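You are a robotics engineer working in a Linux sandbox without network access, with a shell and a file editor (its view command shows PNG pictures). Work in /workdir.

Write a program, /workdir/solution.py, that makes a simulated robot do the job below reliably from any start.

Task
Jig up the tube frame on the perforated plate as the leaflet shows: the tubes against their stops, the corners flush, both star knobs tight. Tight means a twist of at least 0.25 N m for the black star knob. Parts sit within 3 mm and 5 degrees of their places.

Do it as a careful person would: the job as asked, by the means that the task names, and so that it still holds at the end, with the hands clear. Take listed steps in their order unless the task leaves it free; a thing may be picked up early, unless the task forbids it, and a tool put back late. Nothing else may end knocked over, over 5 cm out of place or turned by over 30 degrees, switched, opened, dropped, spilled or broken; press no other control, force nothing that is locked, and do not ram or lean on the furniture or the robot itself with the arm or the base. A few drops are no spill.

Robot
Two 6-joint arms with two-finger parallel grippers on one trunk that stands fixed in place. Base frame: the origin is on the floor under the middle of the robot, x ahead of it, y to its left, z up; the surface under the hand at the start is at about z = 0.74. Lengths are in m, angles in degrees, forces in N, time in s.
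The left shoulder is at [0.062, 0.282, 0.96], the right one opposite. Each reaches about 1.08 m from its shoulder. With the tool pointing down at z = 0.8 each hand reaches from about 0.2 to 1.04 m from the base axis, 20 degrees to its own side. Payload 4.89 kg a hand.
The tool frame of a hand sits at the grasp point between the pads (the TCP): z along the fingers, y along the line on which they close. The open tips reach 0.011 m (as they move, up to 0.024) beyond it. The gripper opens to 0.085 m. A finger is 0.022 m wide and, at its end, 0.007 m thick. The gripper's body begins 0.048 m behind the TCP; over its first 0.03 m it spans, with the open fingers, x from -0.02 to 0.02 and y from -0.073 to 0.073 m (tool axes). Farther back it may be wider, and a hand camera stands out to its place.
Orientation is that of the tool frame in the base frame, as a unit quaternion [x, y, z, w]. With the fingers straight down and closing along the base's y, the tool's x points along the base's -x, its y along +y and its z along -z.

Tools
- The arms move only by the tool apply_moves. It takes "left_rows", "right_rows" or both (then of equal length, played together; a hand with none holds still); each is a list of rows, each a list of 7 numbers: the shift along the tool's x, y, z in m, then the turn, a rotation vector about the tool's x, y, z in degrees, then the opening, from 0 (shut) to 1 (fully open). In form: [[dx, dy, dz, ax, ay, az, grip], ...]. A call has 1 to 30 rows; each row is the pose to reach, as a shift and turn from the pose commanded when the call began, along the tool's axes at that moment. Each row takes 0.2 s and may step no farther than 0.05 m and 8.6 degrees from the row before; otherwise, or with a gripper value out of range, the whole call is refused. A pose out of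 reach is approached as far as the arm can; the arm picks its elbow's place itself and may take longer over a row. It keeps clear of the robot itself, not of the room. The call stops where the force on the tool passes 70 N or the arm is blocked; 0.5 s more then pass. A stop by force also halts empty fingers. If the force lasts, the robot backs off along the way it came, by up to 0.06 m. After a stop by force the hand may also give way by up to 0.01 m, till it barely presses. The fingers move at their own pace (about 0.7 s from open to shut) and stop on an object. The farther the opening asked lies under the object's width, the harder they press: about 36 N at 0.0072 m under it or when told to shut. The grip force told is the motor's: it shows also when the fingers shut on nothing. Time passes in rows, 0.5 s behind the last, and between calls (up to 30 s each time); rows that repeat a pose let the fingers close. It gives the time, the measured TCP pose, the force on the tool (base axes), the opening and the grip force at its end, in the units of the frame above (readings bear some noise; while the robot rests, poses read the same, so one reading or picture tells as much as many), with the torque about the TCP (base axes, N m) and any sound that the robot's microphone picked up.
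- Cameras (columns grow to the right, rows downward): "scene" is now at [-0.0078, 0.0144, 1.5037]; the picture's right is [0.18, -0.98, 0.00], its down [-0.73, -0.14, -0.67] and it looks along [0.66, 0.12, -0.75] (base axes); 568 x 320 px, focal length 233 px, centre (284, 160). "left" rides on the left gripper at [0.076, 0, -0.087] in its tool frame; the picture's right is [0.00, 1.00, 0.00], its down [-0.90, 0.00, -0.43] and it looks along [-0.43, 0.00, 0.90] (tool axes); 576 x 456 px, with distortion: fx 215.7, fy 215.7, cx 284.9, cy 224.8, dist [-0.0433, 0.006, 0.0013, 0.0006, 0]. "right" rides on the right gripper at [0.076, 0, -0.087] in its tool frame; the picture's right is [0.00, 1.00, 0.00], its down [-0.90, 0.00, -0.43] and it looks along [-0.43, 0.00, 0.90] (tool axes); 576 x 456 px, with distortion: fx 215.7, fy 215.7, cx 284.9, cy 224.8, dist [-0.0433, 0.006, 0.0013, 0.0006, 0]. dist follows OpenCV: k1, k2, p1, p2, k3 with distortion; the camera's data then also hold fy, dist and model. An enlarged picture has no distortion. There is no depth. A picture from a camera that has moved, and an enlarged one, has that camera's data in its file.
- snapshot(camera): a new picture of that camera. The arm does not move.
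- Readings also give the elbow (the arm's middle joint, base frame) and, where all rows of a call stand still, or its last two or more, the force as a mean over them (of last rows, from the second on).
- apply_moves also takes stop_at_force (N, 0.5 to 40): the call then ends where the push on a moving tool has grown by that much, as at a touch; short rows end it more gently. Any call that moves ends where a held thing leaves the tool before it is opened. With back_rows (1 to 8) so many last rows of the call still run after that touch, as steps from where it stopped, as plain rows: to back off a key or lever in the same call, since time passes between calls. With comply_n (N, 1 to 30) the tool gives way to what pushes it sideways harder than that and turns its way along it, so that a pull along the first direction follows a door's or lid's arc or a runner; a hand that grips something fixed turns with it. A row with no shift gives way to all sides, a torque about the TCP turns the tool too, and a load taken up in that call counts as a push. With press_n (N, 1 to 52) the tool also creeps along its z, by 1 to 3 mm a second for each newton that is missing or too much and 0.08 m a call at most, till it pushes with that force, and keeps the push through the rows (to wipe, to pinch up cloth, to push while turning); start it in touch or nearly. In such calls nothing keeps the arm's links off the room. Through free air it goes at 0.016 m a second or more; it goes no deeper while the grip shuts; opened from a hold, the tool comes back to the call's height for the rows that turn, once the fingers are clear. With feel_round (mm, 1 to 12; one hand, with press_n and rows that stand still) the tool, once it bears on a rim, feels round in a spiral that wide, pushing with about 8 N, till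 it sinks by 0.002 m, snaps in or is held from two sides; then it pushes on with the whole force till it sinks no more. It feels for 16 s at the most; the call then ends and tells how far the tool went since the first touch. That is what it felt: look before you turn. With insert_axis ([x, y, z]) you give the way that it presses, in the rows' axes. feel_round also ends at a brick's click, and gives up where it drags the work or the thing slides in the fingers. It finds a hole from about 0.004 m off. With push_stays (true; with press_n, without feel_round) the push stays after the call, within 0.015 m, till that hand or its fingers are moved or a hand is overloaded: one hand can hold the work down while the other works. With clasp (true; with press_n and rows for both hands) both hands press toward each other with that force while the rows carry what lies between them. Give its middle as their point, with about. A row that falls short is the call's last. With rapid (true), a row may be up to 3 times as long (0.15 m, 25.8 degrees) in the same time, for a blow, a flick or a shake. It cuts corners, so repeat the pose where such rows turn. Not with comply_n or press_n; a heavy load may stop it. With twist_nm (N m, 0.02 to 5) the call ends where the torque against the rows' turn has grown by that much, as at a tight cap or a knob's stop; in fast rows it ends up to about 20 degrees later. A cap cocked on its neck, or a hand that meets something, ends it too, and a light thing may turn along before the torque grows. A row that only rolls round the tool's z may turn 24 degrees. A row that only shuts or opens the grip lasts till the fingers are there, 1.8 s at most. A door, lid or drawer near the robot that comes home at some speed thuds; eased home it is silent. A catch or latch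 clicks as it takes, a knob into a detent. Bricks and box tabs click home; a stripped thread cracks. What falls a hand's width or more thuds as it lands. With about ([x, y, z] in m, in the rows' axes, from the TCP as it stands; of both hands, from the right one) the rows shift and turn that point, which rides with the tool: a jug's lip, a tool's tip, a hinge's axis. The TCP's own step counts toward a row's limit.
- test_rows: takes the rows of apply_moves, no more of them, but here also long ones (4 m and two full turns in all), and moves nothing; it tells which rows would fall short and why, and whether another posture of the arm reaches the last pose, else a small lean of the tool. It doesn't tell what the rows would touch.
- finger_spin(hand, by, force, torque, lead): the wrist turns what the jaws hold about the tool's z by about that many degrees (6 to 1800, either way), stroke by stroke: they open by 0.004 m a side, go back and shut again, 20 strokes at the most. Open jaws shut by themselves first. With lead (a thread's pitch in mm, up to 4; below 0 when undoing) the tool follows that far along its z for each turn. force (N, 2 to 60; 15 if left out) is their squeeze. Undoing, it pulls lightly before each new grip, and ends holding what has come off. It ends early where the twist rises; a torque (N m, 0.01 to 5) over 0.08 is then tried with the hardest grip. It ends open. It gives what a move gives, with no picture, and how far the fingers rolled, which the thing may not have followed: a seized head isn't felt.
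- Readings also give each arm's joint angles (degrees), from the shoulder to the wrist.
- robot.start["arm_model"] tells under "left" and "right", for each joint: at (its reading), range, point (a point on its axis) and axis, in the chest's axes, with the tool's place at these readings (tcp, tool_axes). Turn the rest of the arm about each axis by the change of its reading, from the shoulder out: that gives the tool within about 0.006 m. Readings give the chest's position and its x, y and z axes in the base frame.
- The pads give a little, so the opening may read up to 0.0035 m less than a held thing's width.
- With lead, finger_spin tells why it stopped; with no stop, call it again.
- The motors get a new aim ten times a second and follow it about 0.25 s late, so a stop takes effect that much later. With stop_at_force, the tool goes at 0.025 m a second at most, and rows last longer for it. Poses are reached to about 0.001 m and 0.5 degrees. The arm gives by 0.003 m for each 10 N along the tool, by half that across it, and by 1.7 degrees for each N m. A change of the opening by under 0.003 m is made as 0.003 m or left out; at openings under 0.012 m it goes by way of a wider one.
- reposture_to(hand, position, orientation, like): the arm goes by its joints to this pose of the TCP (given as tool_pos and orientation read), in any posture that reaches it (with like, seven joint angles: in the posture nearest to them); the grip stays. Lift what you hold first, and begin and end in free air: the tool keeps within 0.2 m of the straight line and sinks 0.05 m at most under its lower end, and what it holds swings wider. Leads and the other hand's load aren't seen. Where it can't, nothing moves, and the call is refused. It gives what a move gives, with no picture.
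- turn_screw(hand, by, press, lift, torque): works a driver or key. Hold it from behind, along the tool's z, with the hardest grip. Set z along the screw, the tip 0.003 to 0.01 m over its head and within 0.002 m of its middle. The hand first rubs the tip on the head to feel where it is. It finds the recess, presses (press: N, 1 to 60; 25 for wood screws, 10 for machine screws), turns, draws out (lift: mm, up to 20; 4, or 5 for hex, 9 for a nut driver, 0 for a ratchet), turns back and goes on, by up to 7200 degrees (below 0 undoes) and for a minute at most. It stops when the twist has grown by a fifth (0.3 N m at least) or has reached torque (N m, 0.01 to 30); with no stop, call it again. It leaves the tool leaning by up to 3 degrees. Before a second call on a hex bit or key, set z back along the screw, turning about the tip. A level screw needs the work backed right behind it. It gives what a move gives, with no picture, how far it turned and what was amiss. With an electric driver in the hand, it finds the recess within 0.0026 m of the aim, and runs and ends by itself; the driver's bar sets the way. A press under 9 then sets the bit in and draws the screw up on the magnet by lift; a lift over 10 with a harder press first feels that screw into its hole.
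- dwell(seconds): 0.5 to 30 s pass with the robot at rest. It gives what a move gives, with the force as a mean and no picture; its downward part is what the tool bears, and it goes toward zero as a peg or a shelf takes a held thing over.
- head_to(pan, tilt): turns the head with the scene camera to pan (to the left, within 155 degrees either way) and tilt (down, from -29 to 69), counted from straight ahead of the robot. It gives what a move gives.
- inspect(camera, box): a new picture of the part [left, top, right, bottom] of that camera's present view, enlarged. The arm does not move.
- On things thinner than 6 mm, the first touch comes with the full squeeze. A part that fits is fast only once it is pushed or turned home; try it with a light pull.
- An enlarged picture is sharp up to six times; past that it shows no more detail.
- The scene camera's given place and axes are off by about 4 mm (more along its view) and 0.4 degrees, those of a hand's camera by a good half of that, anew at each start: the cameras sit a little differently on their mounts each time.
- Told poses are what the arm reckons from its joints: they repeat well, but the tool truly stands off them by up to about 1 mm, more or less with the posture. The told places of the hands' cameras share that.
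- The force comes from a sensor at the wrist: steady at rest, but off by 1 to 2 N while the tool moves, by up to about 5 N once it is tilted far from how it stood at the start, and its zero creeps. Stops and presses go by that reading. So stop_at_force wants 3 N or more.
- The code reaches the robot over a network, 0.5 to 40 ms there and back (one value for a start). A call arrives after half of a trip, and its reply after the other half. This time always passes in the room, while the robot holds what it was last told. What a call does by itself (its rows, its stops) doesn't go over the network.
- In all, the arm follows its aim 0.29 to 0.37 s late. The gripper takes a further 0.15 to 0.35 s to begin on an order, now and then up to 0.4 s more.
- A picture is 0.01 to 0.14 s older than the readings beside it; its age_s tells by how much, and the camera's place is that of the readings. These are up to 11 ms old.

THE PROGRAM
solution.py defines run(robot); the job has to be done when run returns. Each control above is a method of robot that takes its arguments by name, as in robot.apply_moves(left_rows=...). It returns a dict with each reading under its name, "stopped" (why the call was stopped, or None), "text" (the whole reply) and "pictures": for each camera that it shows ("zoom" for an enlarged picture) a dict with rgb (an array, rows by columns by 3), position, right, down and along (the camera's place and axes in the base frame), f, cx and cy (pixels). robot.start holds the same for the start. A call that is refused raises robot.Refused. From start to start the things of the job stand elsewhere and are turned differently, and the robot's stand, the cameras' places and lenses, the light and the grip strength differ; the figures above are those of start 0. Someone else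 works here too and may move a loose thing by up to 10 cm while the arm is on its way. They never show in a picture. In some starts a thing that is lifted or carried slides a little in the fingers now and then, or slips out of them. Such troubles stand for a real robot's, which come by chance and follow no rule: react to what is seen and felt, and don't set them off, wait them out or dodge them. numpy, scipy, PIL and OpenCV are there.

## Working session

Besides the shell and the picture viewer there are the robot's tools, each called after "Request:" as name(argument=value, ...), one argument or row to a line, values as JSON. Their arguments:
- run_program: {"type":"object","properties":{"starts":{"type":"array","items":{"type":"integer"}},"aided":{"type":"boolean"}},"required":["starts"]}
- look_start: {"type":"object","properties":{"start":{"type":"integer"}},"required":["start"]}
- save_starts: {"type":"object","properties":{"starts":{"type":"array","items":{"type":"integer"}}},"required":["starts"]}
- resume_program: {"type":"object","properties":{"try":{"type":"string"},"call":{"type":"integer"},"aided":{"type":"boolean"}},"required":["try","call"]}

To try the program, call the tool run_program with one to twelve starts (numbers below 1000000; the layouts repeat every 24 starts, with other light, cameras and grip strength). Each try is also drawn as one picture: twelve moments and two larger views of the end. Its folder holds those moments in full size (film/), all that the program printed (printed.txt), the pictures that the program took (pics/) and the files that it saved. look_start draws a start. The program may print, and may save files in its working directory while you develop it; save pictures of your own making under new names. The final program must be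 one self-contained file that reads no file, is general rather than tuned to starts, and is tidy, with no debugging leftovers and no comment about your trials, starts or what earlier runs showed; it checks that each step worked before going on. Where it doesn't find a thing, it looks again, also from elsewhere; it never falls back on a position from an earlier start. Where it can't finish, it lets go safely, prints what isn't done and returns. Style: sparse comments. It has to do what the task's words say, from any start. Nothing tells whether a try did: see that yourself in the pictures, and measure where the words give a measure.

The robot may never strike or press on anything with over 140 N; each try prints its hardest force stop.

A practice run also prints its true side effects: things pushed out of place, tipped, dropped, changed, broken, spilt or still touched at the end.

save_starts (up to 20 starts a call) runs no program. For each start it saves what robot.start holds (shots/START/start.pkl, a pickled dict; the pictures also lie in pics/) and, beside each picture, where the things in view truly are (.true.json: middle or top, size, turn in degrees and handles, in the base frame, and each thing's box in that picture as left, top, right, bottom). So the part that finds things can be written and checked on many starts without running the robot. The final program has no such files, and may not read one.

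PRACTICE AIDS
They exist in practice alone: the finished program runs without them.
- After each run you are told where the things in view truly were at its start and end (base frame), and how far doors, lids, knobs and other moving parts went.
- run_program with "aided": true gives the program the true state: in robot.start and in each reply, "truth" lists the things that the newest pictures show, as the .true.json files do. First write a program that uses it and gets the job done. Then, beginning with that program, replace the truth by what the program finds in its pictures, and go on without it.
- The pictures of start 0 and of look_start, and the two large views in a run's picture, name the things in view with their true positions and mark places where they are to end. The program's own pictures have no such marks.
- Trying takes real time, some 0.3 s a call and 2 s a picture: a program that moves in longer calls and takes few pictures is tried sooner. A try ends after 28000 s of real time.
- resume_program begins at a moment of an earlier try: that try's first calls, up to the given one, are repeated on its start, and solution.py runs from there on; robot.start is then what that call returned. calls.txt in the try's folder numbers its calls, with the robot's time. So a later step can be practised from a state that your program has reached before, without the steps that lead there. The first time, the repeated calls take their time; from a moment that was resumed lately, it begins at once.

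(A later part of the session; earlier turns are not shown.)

```bash
cd /workdir && cat src/p3_finding.py src/p4_arm.py
```

```text
# ---------------------------------------------------------------- finding things

CELL = 2 * MM
BY_SIZE = ("long tube", "cross plate", "bar", "short tube", "knob", "ring", "pin", "stop")


@cache
def outline_mask(kind, tilt):
    """A resting part's outline from above, on a grid, and the height at which it lies."""
    part = Part.resting(kind, (0, 0), 0, tilt=tilt)
    half = CELL * np.ceil(max(part.shape.radius, part.shape.height / 2) / CELL + 6)
    heights = np.arange(0.5 * MM, 0.05, MM)
    grids = [level_grid((-half, -half), (half + MM, half + MM), z, CELL) for z in heights]
    layers = np.array([part.shape.contains(part.pose.to_local(grid)) for grid in grids])
    areas = layers.sum((1, 2))
    height = heights[areas >= (0.99 if tilt == 90 else 0.8) * areas.max()].max()
    return layers.any(0).astype(np.float32), height


def filled(view, part):
    """How well nearly all of the part's face has its colour."""
    mask, height = outline_mask(part.kind, part.tilt)
    cells = np.argwhere(cv2.erode(mask, np.ones((3, 3))) > 0) - (len(mask) - 1) / 2
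    level = Part.resting(part.kind, (0, 0), 0, tilt=part.tilt).pose
    face = (part.pose @ level.inverse()).to_world(np.c_[cells * CELL, np.full(len(cells), height)])
    seen = view.shows(face)
    if seen.mean() < 0.3:
        return 0.0
    colour = COLOURS.get(part.kind, "metal")
    return float(np.percentile(sample(view.colour(colour), view.project(face[seen])), 12 if colour == "metal" else 30))


def confirmed(view, part, span):
    """The resting part fitted to the edges within span of its place, or None if it isn't there."""
    shape, pivot = part.shape, part.middle
    if part.tilt == 90 or isinstance(shape, Block):
        motions, yaws = SLIDE_AND_TURN, np.array([-1, 0, 1]) * min(span / shape.radius * 20, 6)
    elif part.kind == "knob":
        motions, yaws = SLIDE_AND_TURN, np.arange(0, 60, 10)
    else:
        motions, yaws = SLIDE, [0]
    poses = [moved(part.pose, SLIDE_AND_TURN, [0, 0, yaw], pivot) for yaw in yaws]
    _, pose = search(view, shape, poses, np.eye(3)[:2], (span, span))
    pose, agree = refine(view, shape, pose, motions, pivot=pivot, reaches=(3, 2, 1.5))
    part = replace(part, pose=pose, merit=agree)
    return part if agree > (0.35 if isinstance(shape, Block) else 0.2) and filled(view, part) > 0.25 else None


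def overlap(a, b):
    return min(outside(solid, a.skin(0.01)).min() for solid in b.solids()) < -5 * MM


class Survey:
    """Views of a level patch, searched as one picture from above."""

    def __init__(self, views, low, high):
        self.views, self.low, self.high = views, low, high

    def picture(self, colour, z):
        grid = level_grid(self.low, self.high, z, CELL)
        total, weights = np.zeros((2, *grid.shape[:2]), np.float32)
        for view in self.views:
            uv = view.project(grid)
            weight = (sample(view.free, uv) > 0.99) / np.linalg.norm(grid - view.camera.p, axis=2) ** 8
            total += weight * sample(view.colour(colour), uv)
            weights += weight
        return total / np.maximum(weights, 1e-9)

    def candidates(self, kind, floor, tilt=0, most=1):
        """Places where the part's outline is filled with its colour and its surroundings are not."""
        mask, height = outline_mask(kind, tilt)
        picture = self.picture(COLOURS.get(kind, "metal"), floor + height)
        shape, yaws = SHAPES[kind], [0.0]
        if tilt == 90 or isinstance(shape, Block):
            yaws = np.arange(0, 360 if tilt else 180, np.clip(0.2 / shape.radius, 1.5, 10)) - 90
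        best, best_yaw = np.zeros((2, *picture.shape), np.float32)
        for yaw in yaws:
            turned = cv2.warpAffine(mask, cv2.getRotationMatrix2D(((len(mask) - 1) / 2,) * 2, yaw, 1), mask.shape)
            border = cv2.dilate(turned, cv2.getStructuringElement(cv2.MORPH_ELLIPSE, (7, 7))) - turned
            kernel = turned / turned.sum() - border / border.sum()
            score = cv2.filter2D(picture, -1, kernel, borderType=cv2.BORDER_REPLICATE)
            best_yaw[score > best] = yaw
            best = np.maximum(best, score)
        grid, found = level_grid(self.low, self.high, floor, CELL), []
        while len(found) < most and best.max() > 0.12:
            at = np.unravel_index(best.argmax(), best.shape)
            part = replace(Part.resting(kind, grid[at], floor, float(best_yaw[at]), tilt), merit=float(best[at]))
            found.append(part)
            for solid in part.solids():
                best[outside(solid, grid) < 6 * MM] = 0
        return found

    def best_view(self, part):
        skin = part.skin(0.01)
        return max(self.views, key=lambda v: v.shows(skin).mean() ** 4 / np.linalg.norm(v.camera.p - part.middle) ** 2)

    def parts(self, wanted, floor, taken, rack=None):
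        """Up to the wanted number of each kind, on the floor or in the rack, clear of the parts taken."""
        found = []
        for kind in BY_SIZE:
            fits = []
            for tilt in TILTS.get(kind, (0,)) if wanted[kind] > 0 else ():
                for guess in self.candidates(kind, floor, tilt, wanted[kind] + 8):
                    if rack and outside(rack.solids()[0], guess.middle) < -5 * MM:
                        sunk = 18 * MM if kind in ("stop", "pin") and tilt == 0 else 0
                        guess.pose = guess.pose.shifted(UP * (RACK_TOP - floor - sunk))
                    if not any(overlap(guess, other) for other in taken + found):
                        part = confirmed(self.best_view(guess), guess, 6 * MM)
                        fits += [replace(part, merit=(part.merit + 0.3) * guess.merit ** 2)] if part else []
            for part in sorted(fits, key=lambda part: -part.merit):
                if sum(p.kind == kind for p in found) < wanted[kind] and not any(overlap(part, p) for p in found):
                    found.append(part)
        return found


class Bench:
    """What stands on the table."""

    def __init__(self, plate):
        self.plate = plate
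        self.leaflet = self.rack = None
        self.loose, self.placed = [], []
        self.bare = np.zeros((0, 3))

    def plate_box(self, half_x, half_y, top, at=(0, 0, 0)):
        return self.plate @ Pose(np.array(at) * MM), half_x * MM, half_y and half_y * MM, top

    @property
    def slab(self):
        return self.plate_box(125, 175, PLATE_TOP)

    def fixtures(self):
        solids = [self.slab] + ([] if self.rack is None else self.rack.solids())
        for y in (-1, 1):
            solids += [self.plate_box(147, 16, TABLE + 8 * MM, (0, y * 125, 0)),
                       self.plate_box(5, None, STUD_TOP, (0, y * 100, 0)),
                       self.plate_box(9.5, None, PLATE_TOP + 10 * MM, (0, y * 100, 0))]
        for share in np.arange(0, 1, 1 / 15) if self.leaflet else ():
            ridge = self.leaflet.pose @ Pose([0.083, 0, 0])
            solids.append((ridge, 0.003 + 0.095 * (1 - share), 0.213, TABLE + 0.285 * (share + 1 / 15)))
        return solids

    def solids(self, but=None):
        return self.fixtures() + [solid for part in self.loose + self.placed if part is not but for solid in part.solids()]

    def unobstructed(self, view, floor=TABLE):
        """The view without the leaflet and, for things on the table, without the plate."""
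        bodies = []
        if floor < PLATE_TOP:
            boxes = [((-125, -175, -14), (125, 175, 0)), ((-147, 109, -42), (147, 141, -36)),
                     ((-147, -141, -42), (147, -109, -36))]
            bodies += [self.plate.to_world(box_grid(*np.array(box) * MM, 0.02)) for box in boxes]
        if self.leaflet:
            tent = box_grid(np.array([-0.1, -0.214, 0]), np.array([0.1, 0.214, 0]), 0.01)
            tent[:, 2] = 0.29 * (1 - abs(tent[:, 0]) / 0.1)
            bodies.append(self.leaflet.pose.to_world(tent + [0.083, 0, 0]))
        return view.without(bodies)

    def survey(self, views, floor=TABLE):
        spans = np.array([[-0.25, -0.68], [0.45, 0.68]] if floor < PLATE_TOP else [[-0.16, -0.2], [0.16, 0.2]])
        return Survey([self.unobstructed(view, floor) for view in views], *(self.plate.p[:2] + spans))

    def missing(self):
        return {kind: count - sum(p.kind == kind for p in self.loose + self.placed) for kind, count in COUNTS.items()}

    def take_stock(self, views):
        """Find the leaflet, the rack, the loose parts and the bare spots of the table."""
        self.leaflet, self.loose = None, []
        behind = Survey([self.unobstructed(view) for view in views], *(self.plate.p[:2] + [[0.12, -0.45], [0.4, 0.45]]))
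        for leaflet in behind.candidates("leaflet", TABLE):
            self.leaflet = leaflet
        table = self.survey(views)
        for rack in table.candidates("rack", TABLE):
            self.rack = confirmed(table.best_view(rack), rack, 5 * MM) or rack
        self.loose = table.parts(self.missing(), TABLE, [], self.rack)
        if any(self.missing().values()):
            self.loose += self.survey(views, PLATE_TOP).parts(self.missing(), PLATE_TOP, self.placed + self.loose)
        room = cv2.distanceTransform(np.pad(table.picture("wood", TABLE) > 0.5, 1).astype(np.uint8), cv2.DIST_L2, 3)
        self.bare = level_grid(table.low, table.high, TABLE, CELL)[::10, ::10][room[1:-1:10, 1:-1:10] * CELL > 0.035]


# ---------------------------------------------------------------- arms
# An aim is [x, y, z, yaw, lean]: the fingers always close along a level line, and lean
# tips them about that line, away from the hand's camera.

WRIST = np.array([0, 0, -0.24])


def aim_at(point, yaw=0.0, lean=0.0):
    return np.array([*point, yaw, lean], float)


def tool_pose(aim):
    return Pose(aim[:3], rot_z(aim[3]) @ rot_y(-aim[4]) @ DOWN)


def aim_of(tool, near_yaw):
    yaw = near_yaw + wrap(heading(tool.R[:, 1]) - 90 - near_yaw)
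    ahead = rot_z(-yaw) @ tool.R[:, 2]
    return aim_at(tool.p, yaw, np.degrees(np.arctan2(ahead[0], -ahead[2])))


def raised(aim, by):
    return aim + [0, 0, by, 0, 0]


def at_height(aim, z):
    return raised(aim, z - aim[2])


class Arm:
    def __init__(self, robot, side):
        self.robot, self.side = robot, side
        self.sign = 1 if side == "left" else -1
        start = robot.start
        model = start["arm_model"][side]
        used = [i for i, (low, high) in enumerate(model["range"]) if high > low]
        chest = Pose(start["chest position"], np.array(start["chest axes"]).T)
        self.used = used
        self.home = np.array(model["at"])[used]
        self.limits = np.array(model["range"])[used]
        self.points = chest.to_world(np.array(model["point"])[used])
        self.axes = unit(np.array(model["axis"])[used] @ chest.R.T)
        self.home_tool = chest @ Pose(model["tcp"], np.array(model["tool_axes"]).T)
        self.read(start)
        self.grip = min(self.opening / FULL_OPENING, 1.0)
        self.mount = None
        self.lens = View(start["pictures"][side])
        self.camera_on_tool = self.tool.inverse() @ self.lens.told

    def read(self, reply):
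        self.reply = reply
        self.tool = Pose(reply[self.side + "_tool_pos"], Rotation.from_quat(reply[self.side + "_orientation"]).as_matrix())
        self.force = np.array(reply[self.side + "_force"])
        self.torque = np.array(reply[self.side + "_wrist_torque"])
        self.opening = reply[self.side + "_gripper_width"]
        self.joints = np.array(reply[self.side + "_joint angles"])[self.used]
        self.aim = aim_of(self.tool, self.sign * (self.joints[5] - self.joints[0]))
        return reply

    def easy_yaw(self, point):
        """The yaw at which the last joint is in the middle of its range."""
        return heading(point - self.points[0]) + self.sign * 10

    def near(self, aim):
        """A quick test: the wrist is neither too far from the shoulder nor too close to the trunk."""
        wrist = tool_pose(aim).to_world(WRIST)
        return wrist[0] > 0.36 and apart(wrist, self.points[0]) < 0.94

    def solve(self, aim):
        """Joint angles for the aim in the arm's working posture, or None beyond its reach."""
        goal = tool_pose(aim)
        swing = -self.sign * self.easy_yaw(goal.to_world(WRIST))
        joints = np.array([swing, 25, 85, 110, 90, swing + self.sign * aim[3]], float)
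        for _ in range(25):
            links, columns = Pose([0, 0, 0]), []
            for point, axis, R in zip(self.points, self.axes, turn(self.axes * (joints - self.home)[:, None])):
                columns.append((links.to_world(point), links.R @ axis))
                links = links @ Pose(point - R @ point, R)
            tool = links @ self.home_tool
            error = np.r_[goal.p - tool.p, 0.3 * np.radians(turn_of(goal.R @ tool.R.T))]
            if np.linalg.norm(error) < 0.5 * MM:
                within = (joints > self.limits[:, 0] + 8).all() and (joints < self.limits[:, 1] - 8).all()
                return joints if within and joints[2] > 18 else None
            points, axes = (np.array(c) for c in zip(*columns))
            J = np.hstack([np.cross(axes, tool.p - points), 0.3 * axes]).T
            step = np.degrees(np.linalg.solve(J.T @ J + 1e-5 * np.eye(6), J.T @ error))
            joints += step * min(1, 25 / abs(step).max())
        return None

    def reaches(self, *aims):
        return all(self.near(aim) and self.solve(aim) is not None for aim in aims)

    def play(self, rows, **options):
        rows = [[float(v) for v in row] + [float(self.grip)] for row in rows]
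        return self.read(self.robot.apply_moves(**{self.side + "_rows": rows}, **options))

    def move(self, *aims, step=0.045, settle=1, **options):
        """Go through the aims on straight lines. Gives the reason if the move was stopped."""
        path, here = [], self.aim
        for aim in aims:
            change = aim - here
            count = max(np.linalg.norm(change[:3]) / step, np.hypot(*change[3:]) / 8)
            if count > 0.02 or aim is aims[-1]:
                shares = np.linspace(0, 1, int(np.ceil(count + 1e-6)) + 1)[1:]
                if count > 0.4 and not options:
                    shares = np.insert(shares, -1, 1 - 0.2 / len(shares))
                path += [here + share * change for share in shares]
            here = aim
        path += [here] * settle
        while path:
            part, path = path[:30], path[30:]
            while abs(part[-1][3] - self.aim[3]) > 170 or abs(np.array(part)[:, 3] - self.aim[3]).max() > 170:
                path.insert(0, part.pop())
            steps = [self.tool.inverse() @ tool_pose(aim) for aim in part]
            stopped = self.play([np.r_[s.p, turn_of(s.R)] for s in steps], **options)["stopped"]
            if stopped or np.linalg.norm(self.tool.p - part[-1][:3]) > 6 * MM:
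                return stopped or "out of reach"
        return None

    def roll(self, angle, sink=0.0, step=22, **options):
        count = int(np.ceil(abs(angle) / step))
        return self.play([[0, 0, sink * k / count, 0, 0, angle * k / count] for k in range(1, count + 1)], **options)

    def set_opening(self, opening):
        self.grip = min(opening / FULL_OPENING, 1.0)

    def fingers_to(self, opening):
        self.set_opening(opening)
        self.play([np.zeros(6)])

    def look(self, points=None, box=None):
        """An enlarged picture of the box, or of what lies round the points."""
        if box is None:
            uv = self.lens.project(np.asarray(points), self.tool @ self.camera_on_tool)
            size = np.array(self.lens.rgb.shape[1::-1])
            low, high = np.clip(uv.min(0), 0, size), np.clip(uv.max(0), 0, size)
            half = np.clip(((high - low) / size).max(), 1 / 6, 1) * size / 2
            middle = np.clip((low + high) / 2, half, size - half)
            box = [*(middle - half), *(middle + half)]
        reply = self.robot.inspect(camera=self.side, box=[int(round(v)) for v in box])
        return View(reply["pictures"]["zoom"], self.mount, self.tool, self.opening)
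```

```bash
cd /workdir && cat src/p5_planner.py
```

```text
# ---------------------------------------------------------------- planning

# Width across the grip, its height on the upright part, and the lowest place for the finger tips (mm).
GRIPS = {"stop": (25, 31, 23), "pin": (12, 34, 27.5), "ring": (28, 5.5, 1.5), "knob": (44, 20, 13.5),
         "long tube": (25, 15, 7), "short tube": (25, 15, 7), "cross plate": (40, 6, 1.8), "bar": (40, 7, 2.5)}
PAD = 11 * MM
PUSH_OPENING = 14 * MM
EASY = 6.0


@dataclass(eq=False)
class Grasp:
    held: Pose
    width: float
    opening: float
    cost: float

    @property
    def hand(self):
        return np.concatenate([hand_points(self.opening), hand_points(self.width)[::3]])


@dataclass
class Transfer:
    arm: Arm
    grasp: Grasp
    part: Part
    pick: np.ndarray
    goal: Part
    place: np.ndarray
    cost: float


@dataclass
class Push:
    arm: Arm
    part: Part
    start: np.ndarray
    end: np.ndarray
    goal: Part


@cache
def grasps(kind, tilt):
    """Ways to hold a resting part, the best first."""
    part = Part.resting(kind, (0, 0), 0, tilt=tilt)
    width, height, lowest = np.array(GRIPS[kind]) * MM
    leans, yaws, offsets = (0, 12, -12) + ((24,) if kind != "ring" else (20,)), (0,), (0, -5, 5)
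    if isinstance(part.shape, Block):
        offsets = [x for x in range(-48, 49, 8) if abs(x) < part.shape.length / MM / 2 - 12]
    if tilt:
        radius, _, z0, z1 = max(part.shape.solids)
        width, height, lowest = 2 * radius, (z0 + z1) / 2, 2 * MM
        leans, yaws, offsets = (0, 20, -20, 40, -40, 45, -45, -50), (0, 180) if tilt == 90 else (0,), (0,)
    anchor, found = part.pose.to_world(height * UP), []
    for lean, yaw, offset, spare in product(leans, yaws, offsets, (10 * MM, 5 * MM)):
        R = tool_pose(aim_at(anchor, yaw, lean)).R
        depth = min((anchor[2] - lowest - PAD * abs(R[2, 0])) / -R[2, 2], 9 * MM)
        tool = Pose(anchor + [offset * MM, 0, 0] + (depth - tip_reach(width)) * R[:, 2], R)
        cost = 0 if tilt else abs(lean) / 10
        cost += (offset / 30) ** 2 if isinstance(part.shape, Block) else abs(offset) / 5
        found.append(Grasp(tool.inverse() @ part.pose, width, width + spare, cost + 1.5 * (spare < 8 * MM)))
    return sorted(found, key=lambda grasp: grasp.cost)


def clear_height(aims, body, solids, margin):
    """The lowest height at which the body (points in the tool frame) clears the solids at all the aims."""
    height = 0.0
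    for aim in aims:
        points = tool_pose(at_height(aim, 0)).to_world(body)
        height = max(height, TABLE + margin - points[:, 2].min())
        for solid in solids:
            low = points[points[:, 2] + height < solid[3] + margin]
            low = low[outside(solid, low) < margin]
            if len(low):
                height = solid[3] + margin - low[:, 2].min()
    return height


class Planner:
    """Finds the next thing to do with one loose part."""

    def __init__(self, bench, arms, part):
        self.bench, self.arms, self.part = bench, arms, part
        self.solids = bench.solids(but=part)
        self.aim = cache(self.aim)

    def aim(self, arm, grasp, part):
        """The cost and aim of the best way to hold the part, where it is, with this grasp."""
        pose, spins = part.pose, (0, 180)
        if isinstance(part.shape, Turned) and part.tilt != 90:
            pose, spins = Pose(pose.p, self.bench.plate.R @ rot_y(part.tilt)), np.arange(0, 360, 7.5)
        easy, options = arm.easy_yaw(pose.p), []
        for spin in spins:
            aim = aim_of(pose @ Pose([0, 0, 0], rot_z(spin)) @ grasp.held.inverse(), easy)
            if -51 < aim[4] < 46:
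                stretch = max(apart(aim, arm.points[0]) - 0.8, 0)
                options.append((((aim[3] - easy) / 130) ** 2 + 4 * stretch, aim))
        best, hand = (np.inf, None), grasp.hand
        for cost, aim in sorted(options, key=lambda option: option[0]):
            if cost < best[0] and arm.near(aim):
                points = tool_pose(aim).to_world(hand)
                gap = min(clearance(points, self.solids), 6 * (points[:, 2].min() - TABLE)) / MM
                cost += max(7 - gap, 0) ** 2 / 8
                if gap > 0.5 and cost < best[0] and arm.reaches(aim, raised(aim, 0.1)):
                    best = (cost, aim)
        return best

    def transfer(self, part, goal):
        best = None
        for grasp, (rank, arm) in product(grasps(part.kind, part.tilt), enumerate(self.arms)):
            cost, limit = grasp.cost + 0.4 * rank, best.cost if best else np.inf
            if cost < limit:
                pick_cost, pick = self.aim(arm, grasp, part)
                if cost + pick_cost < limit:
                    place_cost, place = self.aim(arm, grasp, goal)
                    if cost + pick_cost + place_cost < limit:
                        best = Transfer(arm, grasp, part, pick, goal, place, cost + pick_cost + place_cost)
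        return best

    def rests(self, part, tilt, most):
        """Ways to put the part down on roomy spots of the table, the nearest spots first."""
        spots = self.bench.bare
        room = np.min([outside(solid, spots) for solid in self.solids], 0)
        effort = np.linalg.norm(spots - part.middle, axis=1) + 2 * np.maximum(spots[:, 0] - 0.75, 0)
        effort = np.where(room > part.shape.radius + 0.025, effort - 2 * np.minimum(room, 0.1), np.inf)
        yaws = range(0, 360, 45) if tilt == 90 else (0, 90) if isinstance(part.shape, Block) else (0,)
        for _ in range(most):
            if np.isfinite(effort).any():
                spot = spots[effort.argmin()]
                effort[np.linalg.norm(spots - spot, axis=1) < 0.09] = np.inf
                yield from (Part.resting(part.kind, spot, TABLE, yaw, tilt) for yaw in yaws)

    def advance(self, part, goal):
        """Take an upright part to its goal, and turn any other a quarter turn toward upright."""
        if part.tilt == 0:
            return self.transfer(part, goal)
        return cheapest(self.transfer(part, rest) for rest in self.rests(part, part.tilt - 90, 5))

    def relay(self, goal):
        """Move the part to a spot from which it can advance."""
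        for rest in self.rests(self.part, self.part.tilt, 25):
            first = self.transfer(self.part, rest)
            then = first and self.advance(rest, goal)
            if then and then.cost < 2 * EASY:
                return first
        return None

    def push(self, goal):
        """Slide a bar or tube along its length to where the fingers have room beside it."""
        part, shape = self.part, self.part.shape
        table = cv2.convexHull(self.bench.bare[:, :2].astype(np.float32))
        others = [solid for solid in self.solids if solid[1:] != self.bench.slab[1:]]
        for distance, sign in product(np.arange(0.03, 0.2, 0.03), (-1, 1)):
            way = sign * part.pose.R[:, 0]
            rest = replace(part, pose=part.pose.shifted(way * distance))
            skin = np.concatenate([part.skin() + way * d for d in np.arange(0.01, distance + 0.02, 0.02)])
            if cv2.pointPolygonTest(table, tuple(rest.middle[:2]), True) < 0.02 or clearance(skin, others) < 0:
                continue
            then = self.advance(rest, goal)
            if not then or then.cost > 2 * EASY:
                continue
            touch = part.middle - way * (shape.length / 2 + PAD) + UP * (tip_reach(PUSH_OPENING) - 3 * MM)
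            for arm in self.arms:
                easy = arm.easy_yaw(touch)
                path = [aim_at(touch + way * d, easy + wrap(part.pose.yaw - easy, 180))
                        for d in np.linspace(-8 * MM, distance, 12)]
                hand = np.concatenate([tool_pose(aim).to_world(hand_points(PUSH_OPENING)) for aim in path])
                if clearance(hand, self.solids) > 0.5 * MM and arm.reaches(path[0], path[-1], raised(path[0], 0.1)):
                    return Push(arm, part, path[0], path[-1], rest)
        return None


def cheapest(transfers, enough=2.0):
    best = None
    for transfer in filter(None, transfers):
        if best is None or transfer.cost < best.cost:
            best = transfer
        if best.cost < enough:
            break
    return best


def next_action(bench, arms, goal):
    """The next transfer or push that brings some loose part nearer to the goal, or None."""
    parts = sorted((p for p in bench.loose if p.kind == goal.kind), key=lambda p: (p.tilt, apart(p.middle, goal.middle)))
    planners = [Planner(bench, arms, part) for part in parts]
    best = cheapest(planner.advance(planner.part, goal) for planner in planners)
    if best:
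        return best
    for planner in planners:
        action = planner.relay(goal) or isinstance(goal.shape, Block) and planner.push(goal)
        if action:
            return action
    return None
```

```bash
cd /workdir && cat src/p6_job.py; cat x_debug.py
```

```text
# ---------------------------------------------------------------- the job

WIDE = [108, 0, 468, 285]
LOOKOUT = 1.05
THREAD = 9 * MM


def steps():
    """The leaflet's steps: kind, name of the place, and the part's pose in the plate's frame."""
    def at(kind, names, z):
        return [(kind, name, Pose(hole(name) + UP * z * MM)) for name in names]

    return (at("stop", ("B1", "F1", "A3", "G3", "B5", "F5"), -18) + at("pin", ("D2", "D4"), -18)
            + [("long tube", name, Pose([x * MM, 0, 0], rot_z(90))) for name, x in (("B5-F5", 75), ("B1-F1", -75))]
            + [("short tube", name, Pose([0, y * MM, 0])) for name, y in (("A3", 125), ("G3", -125))]
            + at("cross plate", ("D3",), 8) + at("bar", STUDS, 25) + at("ring", STUDS, 37) + at("knob", STUDS, 55))


class Surprise(Exception):
    """Things are not as they were last seen."""


class Unfinished(Exception):
    """The job can't go on."""


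def aligned(aim, held, goal):
    """The aim, near this one, that brings a held part (its pose in the tool frame) to the goal."""
    aim, tool = aim.copy(), tool_pose(aim)
    part = tool @ held
    aim[4] -= np.degrees(np.arcsin(np.cross(part.R[:, 2], goal.pose.R[:, 2]) @ tool.R[:, 1]))
    if isinstance(goal.shape, Block):
        aim[3] += wrap(goal.pose.yaw - part.yaw, 180)
    aim[:3] = goal.pose.p - tool_pose(aim).R @ held.p
    return aim


def shifted(aim, shift):
    return aim + np.r_[shift, 0, 0]


def around(part, margin):
    skin = part.skin(0.02)
    return np.concatenate([skin + shift for shift in circle(margin, 0, count=8)[0]])


def fit_held(view, load):
    """The held part's pose in the tool frame, as the picture shows it."""
    tool, shape = view.tool, load.shape
    pose, pivot = tool @ load.pose, tool.to_world(UP * 0.015)
    across = tool.R[:, 1]
    along = np.cross(across, UP)
    motions = np.array([shift_along(along), shift_along(across), turn_about(UP), shift_along(UP), turn_about(across)])
    doubt = [3, 1, 20 if load.kind == "knob" else 0.5, 3, 5]
    steady, agree = refine(view, shape, pose, motions[:3], doubt[:3], pivot, held=True, reaches=(5, 3, 2, 1.5))
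    poses = [moved(pose, motions[4:], [pitch], pivot) for pitch in (0, -2, 2, -5, 5, -9, 9, -14, 14, -20, 20)]
    _, slid = search(view, shape, poses, (along, UP), (10 * MM, 10 * MM), held=True)
    slid, slid_agree = refine(view, shape, slid, motions, doubt, pivot, held=True)
    return tool.inverse() @ (slid if slid_agree > agree + 0.15 else steady)


class Job:
    def __init__(self, robot):
        self.robot = robot
        self.arms = [Arm(robot, side) for side in ("right", "left")]
        self.bench = None
        self.grasp = self.load = None
        self.done = []

    @property
    def arm(self):
        return self.arms[0]

    # -------- moving

    def go(self, *aims, **options):
        stopped = self.arm.move(*aims, **options)
        if stopped:
            raise Surprise(stopped)

    def feel(self, aim, force=8):
        """Go gently straight above the aim and on to it. Gives the reason if the hand was stopped."""
        return self.arm.move(at_height(aim, self.arm.aim[2]), aim, step=4 * MM, stop_at_force=force)

    def travel(self, aim, above=0.0):
        """Rise, cross over as low as is clear, and come down to a clear height over the aim."""
        arm, margin = self.arm, 12 * MM
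        opening = self.grasp.width if self.load else max(arm.opening, arm.grip * FULL_OPENING)
        body = hand_points(round(min(opening, FULL_OPENING), 3))
        if self.load:
            body = np.concatenate([body, self.load.skin()])
        solids = self.bench.solids() if self.bench else []
        change = aim - arm.aim
        count = int(max(np.hypot(*change[:2]) / 0.015, np.hypot(*change[3:]) / 6)) + 2
        path = [arm.aim + share * change for share in np.linspace(0, 1, count)]
        end = max(clear_height([aim], body, solids, margin), aim[2] + above)
        sag = 0.1 * self.load.shape.radius if self.load and count > 2 else 0
        cross = max(clear_height(path, body, solids, margin) + sag, end)
        step = 0.035 if self.load else 0.047
        if cross > arm.aim[2] + 2 * MM:
            self.go(at_height(arm.aim, cross), step=step, settle=0)
        if cross > end + 2 * MM:
            self.go(at_height(aim, cross), step=step, settle=0)
        self.go(at_height(aim, end), step=step, settle=2)

    def park(self):
        self.arm.set_opening(FULL_OPENING)
        self.travel(aim_at([0.45, self.arm.sign * 0.55, LOOKOUT]))

    def use(self, arm):
        if arm is not self.arm:
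            self.park()
            self.arms.reverse()

    def look_from(self, offset, z, yaw=0):
        """A wide picture with the hand at this offset from the plate, or as near to there as it gets."""
        arm = self.arm
        aim = aim_at([*(self.bench.plate.p[:2] + np.array(offset) * [1, arm.sign]), z], arm.sign * yaw)
        for _ in range(20):
            if not arm.reaches(aim):
                aim[:2] -= 0.012 * unit(aim[:2] - arm.points[0][:2])
                aim[4] += 1.5
        arm.set_opening(FULL_OPENING)
        self.travel(aim)
        return arm.look(box=WIDE)

    # -------- looking

    def find_bench(self):
        pictures = self.robot.start["pictures"]
        views = [View(pictures["scene"])] + [View(pictures[arm.side], None, arm.tool, arm.opening) for arm in self.arms]
        plate = find_plate(views)
        self.use(self.arms[1])
        for pan, tilt in ((0, 45), (25, 50), (-25, 50), (0, 60)):
            if plate is None:
                self.park()
                self.robot.head_to(pan=pan, tilt=tilt)
                plate = find_plate([View(self.robot.snapshot(camera="scene")["pictures"]["scene"])])
        if plate is None:
            raise Unfinished("the plate is not in sight")
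        self.bench = Bench(plate)

    def calibrate(self):
        views = []
        for offset, z, yaw in (((-0.03, 0.06), 0.2, 0), ((-0.05, -0.01), 0.15, -65), ((-0.06, 0.06), 0.15, 55),
                               ((-0.08, 0), 0.25, -30), ((-0.05, 0.1), 0.25, 30)):
            views.append(self.look_from(offset, PLATE_TOP + z, yaw))
            found = calibrate(views, self.bench.plate) if len(views) >= 3 else None
            if found:
                self.arm.mount, self.bench.plate = found
                return
        raise Unfinished("the plate's holes can't be made out")

    def survey(self, nudge=0.0):
        """Look over the whole table with both hands."""
        views = []
        for arm in list(self.arms):
            self.use(arm)
            if arm.mount is None:
                self.calibrate()
            middle = (0, 0.02) if arm.side == "left" else (0.19, 0.02)
            for offset in (middle, (0, 0.24), (0.22, 0.26), (0.22, 0.48), (0, 0.48)):
                views.append(self.look_from(np.array(offset) + nudge, LOOKOUT))
        self.bench.take_stock(views)

    def plate_near(self, view, point):
        """The plate's pose by the holes in this view, true at the point; None if too few of them show."""
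        bodies = [part.skin(0.02) for part in self.bench.placed]
        if self.load:
            bodies.append(view.tool.to_world(self.load.skin(0.02)))
        view, shape = view.without(bodies), SHAPES["plate"]
        if len(view.outline(shape, self.bench.plate)[0]) < 50:
            return None
        _, pose = search(view, shape, [self.bench.plate], np.eye(3)[:2], (5 * MM, 5 * MM))
        pose, agree = refine(view, shape, pose, SLIDE_AND_TURN, (5, 5, 0.5), point)
        return pose if agree > 0.3 else None

    def as_seen(self, view, part):
        """Where the arm that took the view reckons a place on the plate to be."""
        plate = self.plate_near(view, part.pose.p)
        if plate is None:
            raise Surprise("the plate's holes don't show")
        return replace(part, pose=plate @ self.bench.plate.inverse() @ part.pose)

    def look_at(self, part):
        """Update a loose part from close by. Gives the shift from the bench's places to this arm's."""
        view = self.arm.look(around(part, 0.06))
        seen = confirmed(self.bench.unobstructed(view, part.skin()[:, 2].max() - 0.01), part, 6 * MM)
        if seen is None:
            raise Surprise(f"the {part.kind} is no longer there")
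        plate = self.plate_near(view, seen.middle) if outside(self.bench.slab, seen.middle) < 0.06 else None
        shift = plate.to_world(self.bench.plate.to_local(seen.middle)) - seen.middle if plate else np.zeros(3)
        part.pose = seen.pose.shifted(-shift)
        return shift

    # -------- handling

    def way_out(self, part):
        """The level shift that frees a part from under the plate's edge."""
        plate, slab = self.bench.plate, self.bench.slab
        local = plate.to_local(part.middle)[:2]
        beyond = abs(local) - slab[1:3]
        way = plate.R[:, beyond.argmax()] * np.sign(local[beyond.argmax()])
        for distance in np.arange(0, 0.03, MM) if beyond.max() > 0 else ():
            if outside(slab, part.skin() + way * distance).min() > 2.5 * MM:
                return way * distance
        return np.zeros(3)

    def holding(self):
        return -4 * MM < self.arm.opening - self.grasp.width < 2.5 * MM

    def take(self, plan):
        """Pick the part up. Gives the plan as it stands after a close look, or None if it no longer works."""
        arm, part = self.arm, plan.part
        arm.set_opening(plan.grasp.opening)
        self.travel(plan.pick, above=0.06)
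        shift = self.look_at(part)
        plan = Planner(self.bench, [arm], part).transfer(part, plan.goal)
        if plan is None:
            return None
        pick, self.grasp = shifted(plan.pick, shift), plan.grasp
        arm.set_opening(plan.grasp.opening)
        self.travel(pick)
        if self.feel(pick, 6) and arm.aim[2] > pick[2] + 2 * MM:
            raise Surprise(f"something is in the way of the {part.kind}")
        arm.fingers_to(0)
        if not self.holding():
            arm.fingers_to(max(plan.grasp.opening, arm.opening + 8 * MM))
            raise Surprise(f"the {part.kind} was missed")
        self.load = Part(part.kind, arm.tool.inverse() @ part.pose.shifted(shift))
        self.bench.loose.remove(part)
        way = self.way_out(part)
        if way.any():
            arm.move(raised(pick, MM), shifted(raised(pick, MM), way), step=4 * MM, stop_at_force=12)
        return plan

    def insert(self, aim, overshoot=4 * MM):
        """Lower the load to the aim, feeling round for the way in if it catches. Tells whether it got there."""
        arm = self.arm
        for last in (False, True):
            self.feel(raised(aim, -overshoot))
            if not self.holding():
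                raise Surprise(f"the {self.load.kind} slipped out")
            if arm.aim[2] < aim[2] + 2 * MM or last:
                return arm.aim[2] < aim[2] + 2 * MM
            down = arm.tool.R.T @ -UP
            arm.play(np.zeros((3, 6)), press_n=10, feel_round=4, insert_axis=[float(v) for v in down])
            aim = at_height(arm.aim, aim[2])

    def lay_tube(self, aim, goal):
        """Lower a tube a little short of its stops, bring it against them and set it down."""
        outward = unit((goal.pose.p - self.bench.plate.p) * [1, 1, 0])
        slack, height = (2.7 * MM, 12 * MM) if goal.kind == "long tube" else (1.8 * MM, 6 * MM)
        if not self.insert(shifted(raised(aim, height), -slack * outward), overshoot=0):
            return False
        self.arm.move(shifted(self.arm.aim, (slack + 2 * MM) * outward), step=MM, stop_at_force=5)
        return self.insert(at_height(self.arm.aim, aim[2]))

    def release(self):
        self.load = None
        self.arm.fingers_to(self.grasp.opening)

    def set_down(self, aim, rest):
        """Put the load on the table."""
        self.travel(aim)
        load = Part(rest.kind, fit_held(self.arm.look(box=WIDE), self.load))
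        aim = aligned(aim, load.pose, rest)
        self.feel(raised(aim, -10 * MM), 5)
        self.release()
        self.bench.loose.append(rest)

    def fit_in(self, aim, goal):
        """Put the load in its place in the jig."""
        for _ in range(3):
            self.travel(aim)
            if not self.holding():
                raise Surprise(f"the {goal.kind} slipped out")
            view = self.arm.look(box=WIDE)
            self.load.pose = fit_held(view, self.load)
            target = self.as_seen(view, goal)
            aim = aligned(aim, self.load.pose, target)
            self.go(at_height(aim, self.arm.aim[2]), settle=2)
            if self.lay_tube(aim, target) if "tube" in goal.kind else self.insert(aim):
                self.release()
                self.bench.placed.append(goal)
                return
        raise Surprise(f"the {goal.kind} won't go in")

    def push(self, plan):
        self.arm.set_opening(PUSH_OPENING)
        self.travel(plan.start, above=0.06)
        before = plan.part.middle
        shift = self.look_at(plan.part) + plan.part.middle - before
        if self.feel(shifted(plan.start, shift), 6):
            raise Surprise(f"something is in the way of the {plan.part.kind}")
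        self.arm.move(shifted(plan.end, shift), step=5 * MM, stop_at_force=15)
        self.go(shifted(self.arm.aim, -5 * MM * unit((plan.end - plan.start)[:3])))
        plan.part.pose = plan.goal.pose

    def check(self, goal):
        """Look at a part that was just let go; if it is off its place, it counts as loose again."""
        self.travel(self.arm.aim, above=0.05)
        view = self.arm.look(box=WIDE)
        target = self.as_seen(view, goal)
        seen = confirmed(view, target, 5 * MM)
        turned = abs(wrap(seen.pose.yaw - target.pose.yaw, 180)) if seen and isinstance(goal.shape, Block) else 0
        if seen and apart(seen.middle, target.middle) < 2.3 * MM and turned < 3:
            return True
        self.bench.placed.remove(goal)
        if seen is None:
            raise Surprise(f"the {goal.kind} is not in its place")
        self.bench.loose.append(replace(seen, pose=goal.pose @ target.pose.inverse() @ seen.pose))
        return False

    def empty_hand(self):
        """Put down whatever the hand still holds."""
        if self.load is None:
            return
        arm = self.arm
        arm.play(np.zeros((4, 6)))
        if self.holding():
            part = Part(self.load.kind, arm.tool @ self.load.pose)
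            planner = Planner(self.bench, [arm], part)
            for rest in planner.rests(part, part.tilt, 40):
                _, aim = planner.aim(arm, self.grasp, rest)
                if aim is not None:
                    return self.set_down(aim, rest)
            self.feel(at_height(arm.aim, TABLE), 5)
        self.release()

    def install(self, kind, pose):
        lost = 0
        for _ in range(14):
            try:
                if lost:
                    self.empty_hand()
                    self.survey(nudge=0.02 * (lost % 3 - 1))
                goal = Part(kind, self.bench.plate @ pose)
                plan = next_action(self.bench, self.arms, goal)
                if plan is None:
                    raise Surprise(f"no {kind} is within reach")
                self.use(plan.arm)
                if isinstance(plan, Push):
                    self.push(plan)
                elif plan := self.take(plan):
                    if plan.goal is not goal:
                        self.set_down(plan.place, plan.goal)
                    else:
                        self.fit_in(plan.place, goal)
                        if self.check(goal):
                            return goal
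                lost = 0
            except Surprise as surprise:
                print(f"{surprise}; looking again")
                lost += 1
                if lost > 4:
                    break
        raise Unfinished(f"a {kind} could not be put in place")

    def tighten(self, knob):
        """Screw the knob down in strokes, till it bears a slow twist from a fresh grip."""
        width, _, lowest = np.array(GRIPS["knob"]) * MM
        opening, top = width + 12 * MM, knob.pose.p + UP * (lowest + tip_reach(width))
        arms = [arm for arm in self.arms if arm.reaches(raised(aim_at(top, arm.easy_yaw(top)), 0.06))]
        if not arms:
            raise Unfinished("a knob is out of reach")
        self.use(arms[0])
        arm = self.arm
        start = aim_at(top, arm.easy_yaw(top) + 150)
        arm.set_opening(opening)
        self.travel(aim_at(top, arm.easy_yaw(top)), above=0.05)
        start[:2] = self.as_seen(arm.look(box=WIDE), knob).pose.p[:2]
        turned, snug = 0.0, 0
        for _ in range(18):
            arm.roll(arm.aim[3] - start[3] if not snug else -60)
            aim = raised(start, -min(turned / 360 * THREAD_PITCH, THREAD))
            aim[3] = arm.aim[3]
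            self.feel(aim)
            arm.fingers_to(0)
            if abs(arm.opening - width) > 4 * MM:
                arm.fingers_to(opening)
                raise Unfinished("a knob came off its stud")
            before = arm.aim[3]
            if snug:
                stopped = arm.roll(40, step=3, twist_nm=0.38)["stopped"]
            else:
                stopped = arm.roll(300, sink=THREAD_PITCH * 300 / 360, step=18, twist_nm=0.15)["stopped"]
            turned += before - arm.aim[3]
            snug = snug + 1 if stopped else 0
            arm.fingers_to(opening)
            if snug == 3:
                knob.pose = knob.pose.shifted(-THREAD * UP)
                return
        raise Unfinished("a knob would not get tight")

    def work(self):
        self.find_bench()
        self.survey()
        for kind, name, pose in steps():
            part = self.install(kind, pose)
            if kind == "knob":
                self.tighten(part)
            self.done.append((kind, name))

    def stand_clear(self):
        self.empty_hand()
        self.travel(self.arm.aim, above=0.05)
        self.park()


def run(robot):
    job = Job(robot)
    for stage in (job.work, job.stand_clear):
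        try:
            stage()
        except (Unfinished, Surprise, robot.Refused) as trouble:
            print(f"Stopped: {trouble}")
    left = [f"{kind} at {name}" for kind, name, _ in steps() if (kind, name) not in job.done]
    print("Not done: " + ", ".join(left) if left else "The frame is jigged up and both knobs are tight.")


# ======== development logging only
import pickle as _pickle, time as _time
_run = run
def run(robot):
    log = open("log.txt", "w"); views = []
    def P(*a):
        print(*a, file=log, flush=True)
    np.set_printoptions(precision=4, suppress=True, linewidth=200)
    play, look = Arm.play, Arm.look
    def _play(self, rows, **o):
        r = play(self, rows, **o)
        P(f"  t{r['t']:.1f} {self.side[0]} n{len(rows)} {o or ''} aim {self.aim[:3]} {self.aim[3:].round(1)} w{self.opening*1e3:.1f} F{self.force.round(1)} T{self.torque.round(2)}", r["stopped"] or "", r.get("sound") or "")
        if "feel_round" in o or "twist_nm" in o: P("     ", [l for l in r["text"].splitlines() if not l.startswith(("left_", "right_", "chest", "head", "t:"))])
        return r
    def _look(self, *a, **k):
        v = look(self, *a, **k); v.n = len(views)
        w = copy.copy(v); w.rgb = v.rgb.astype(np.uint8); w.free = v.free > 0; w.frame = None; w.tensors = {}; w.colours = {}
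        views.append(dict(state={k: (x.p, x.R) if isinstance(x, Pose) else x for k, x in w.__dict__.items()}, side=self.side, t=self.reply["t"]))
        P(f"  look #{v.n}")
        return v
    Arm.play, Arm.look = _play, _look
    def show(x):
        if isinstance(x, Part): return f"<{x.kind} {x.middle} yaw{x.pose.yaw:.1f} t{x.tilt} m{x.merit:.2f}>"
        if isinstance(x, Pose): return f"<{x.p} {turn_of(x.R).round(1)}>"
        if isinstance(x, Transfer): return f"[{x.arm.side} {show(x.part)} pick{x.pick} place{x.place} open{x.grasp.opening:.3f} c{x.cost:.1f}]"
        if isinstance(x, View): return f"#{x.n}"
        return str(x) if isinstance(x, (str, float, int, bool, np.ndarray, np.bool_, type(None))) else type(x).__name__
    def note(kind, v, **k): views[v.n].setdefault("notes", []).append(dict(what=kind, **k))
    def wrap_(name):
        f = getattr(Job, name)
        def g(self, *a, **k):
            P(name, *map(show, a))
            try: r = f(self, *a, **k)
            except Exception as e:
                P(" !", name, repr(e)); raise
            if r is not None: P(" ->", name, show(r))
            if name == "survey":
                P("   missing", self.bench.missing(), "plate", show(self.bench.plate)); [P("   ", show(p)) for p in self.bench.loose]
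            if name == "as_seen": note("target", a[0], part=r.kind, pose=(r.pose.p, r.pose.R), goal=(a[1].pose.p, a[1].pose.R), plate=(self.bench.plate.p, self.bench.plate.R))
            return r
        setattr(Job, name, g)
    for n in "survey install take look_at as_seen insert set_down fit_in push check empty_hand tighten".split(): wrap_(n)
    G = globals(); fh, cf = G["fit_held"], G["confirmed"]
    def _fh(view, load):
        r = fh(view, load); d = r.p - load.pose.p
        P("   held", load.kind, "d", (d * 1e3).round(2), "turn", turn_of(r.R @ load.pose.R.T).round(1))
        note("held", view, part=load.kind, before=(load.pose.p, load.pose.R), pose=(r.p, r.R)); return r
    def _cf(view, part, span):
        r = cf(view, part, span)
        if view.camera.p[2] < 1.08:
            P("   confirmed", show(r), "d", None if r is None else ((r.middle - part.middle) * 1e3).round(2))
            note("confirm", view, part=part.kind, before=(part.pose.p, part.pose.R), pose=r and (r.pose.p, r.pose.R))
        return r
    G["fit_held"], G["confirmed"] = _fh, _cf
    try: _run(robot)
    finally: _pickle.dump(views, open("views.pkl", "wb"))
```

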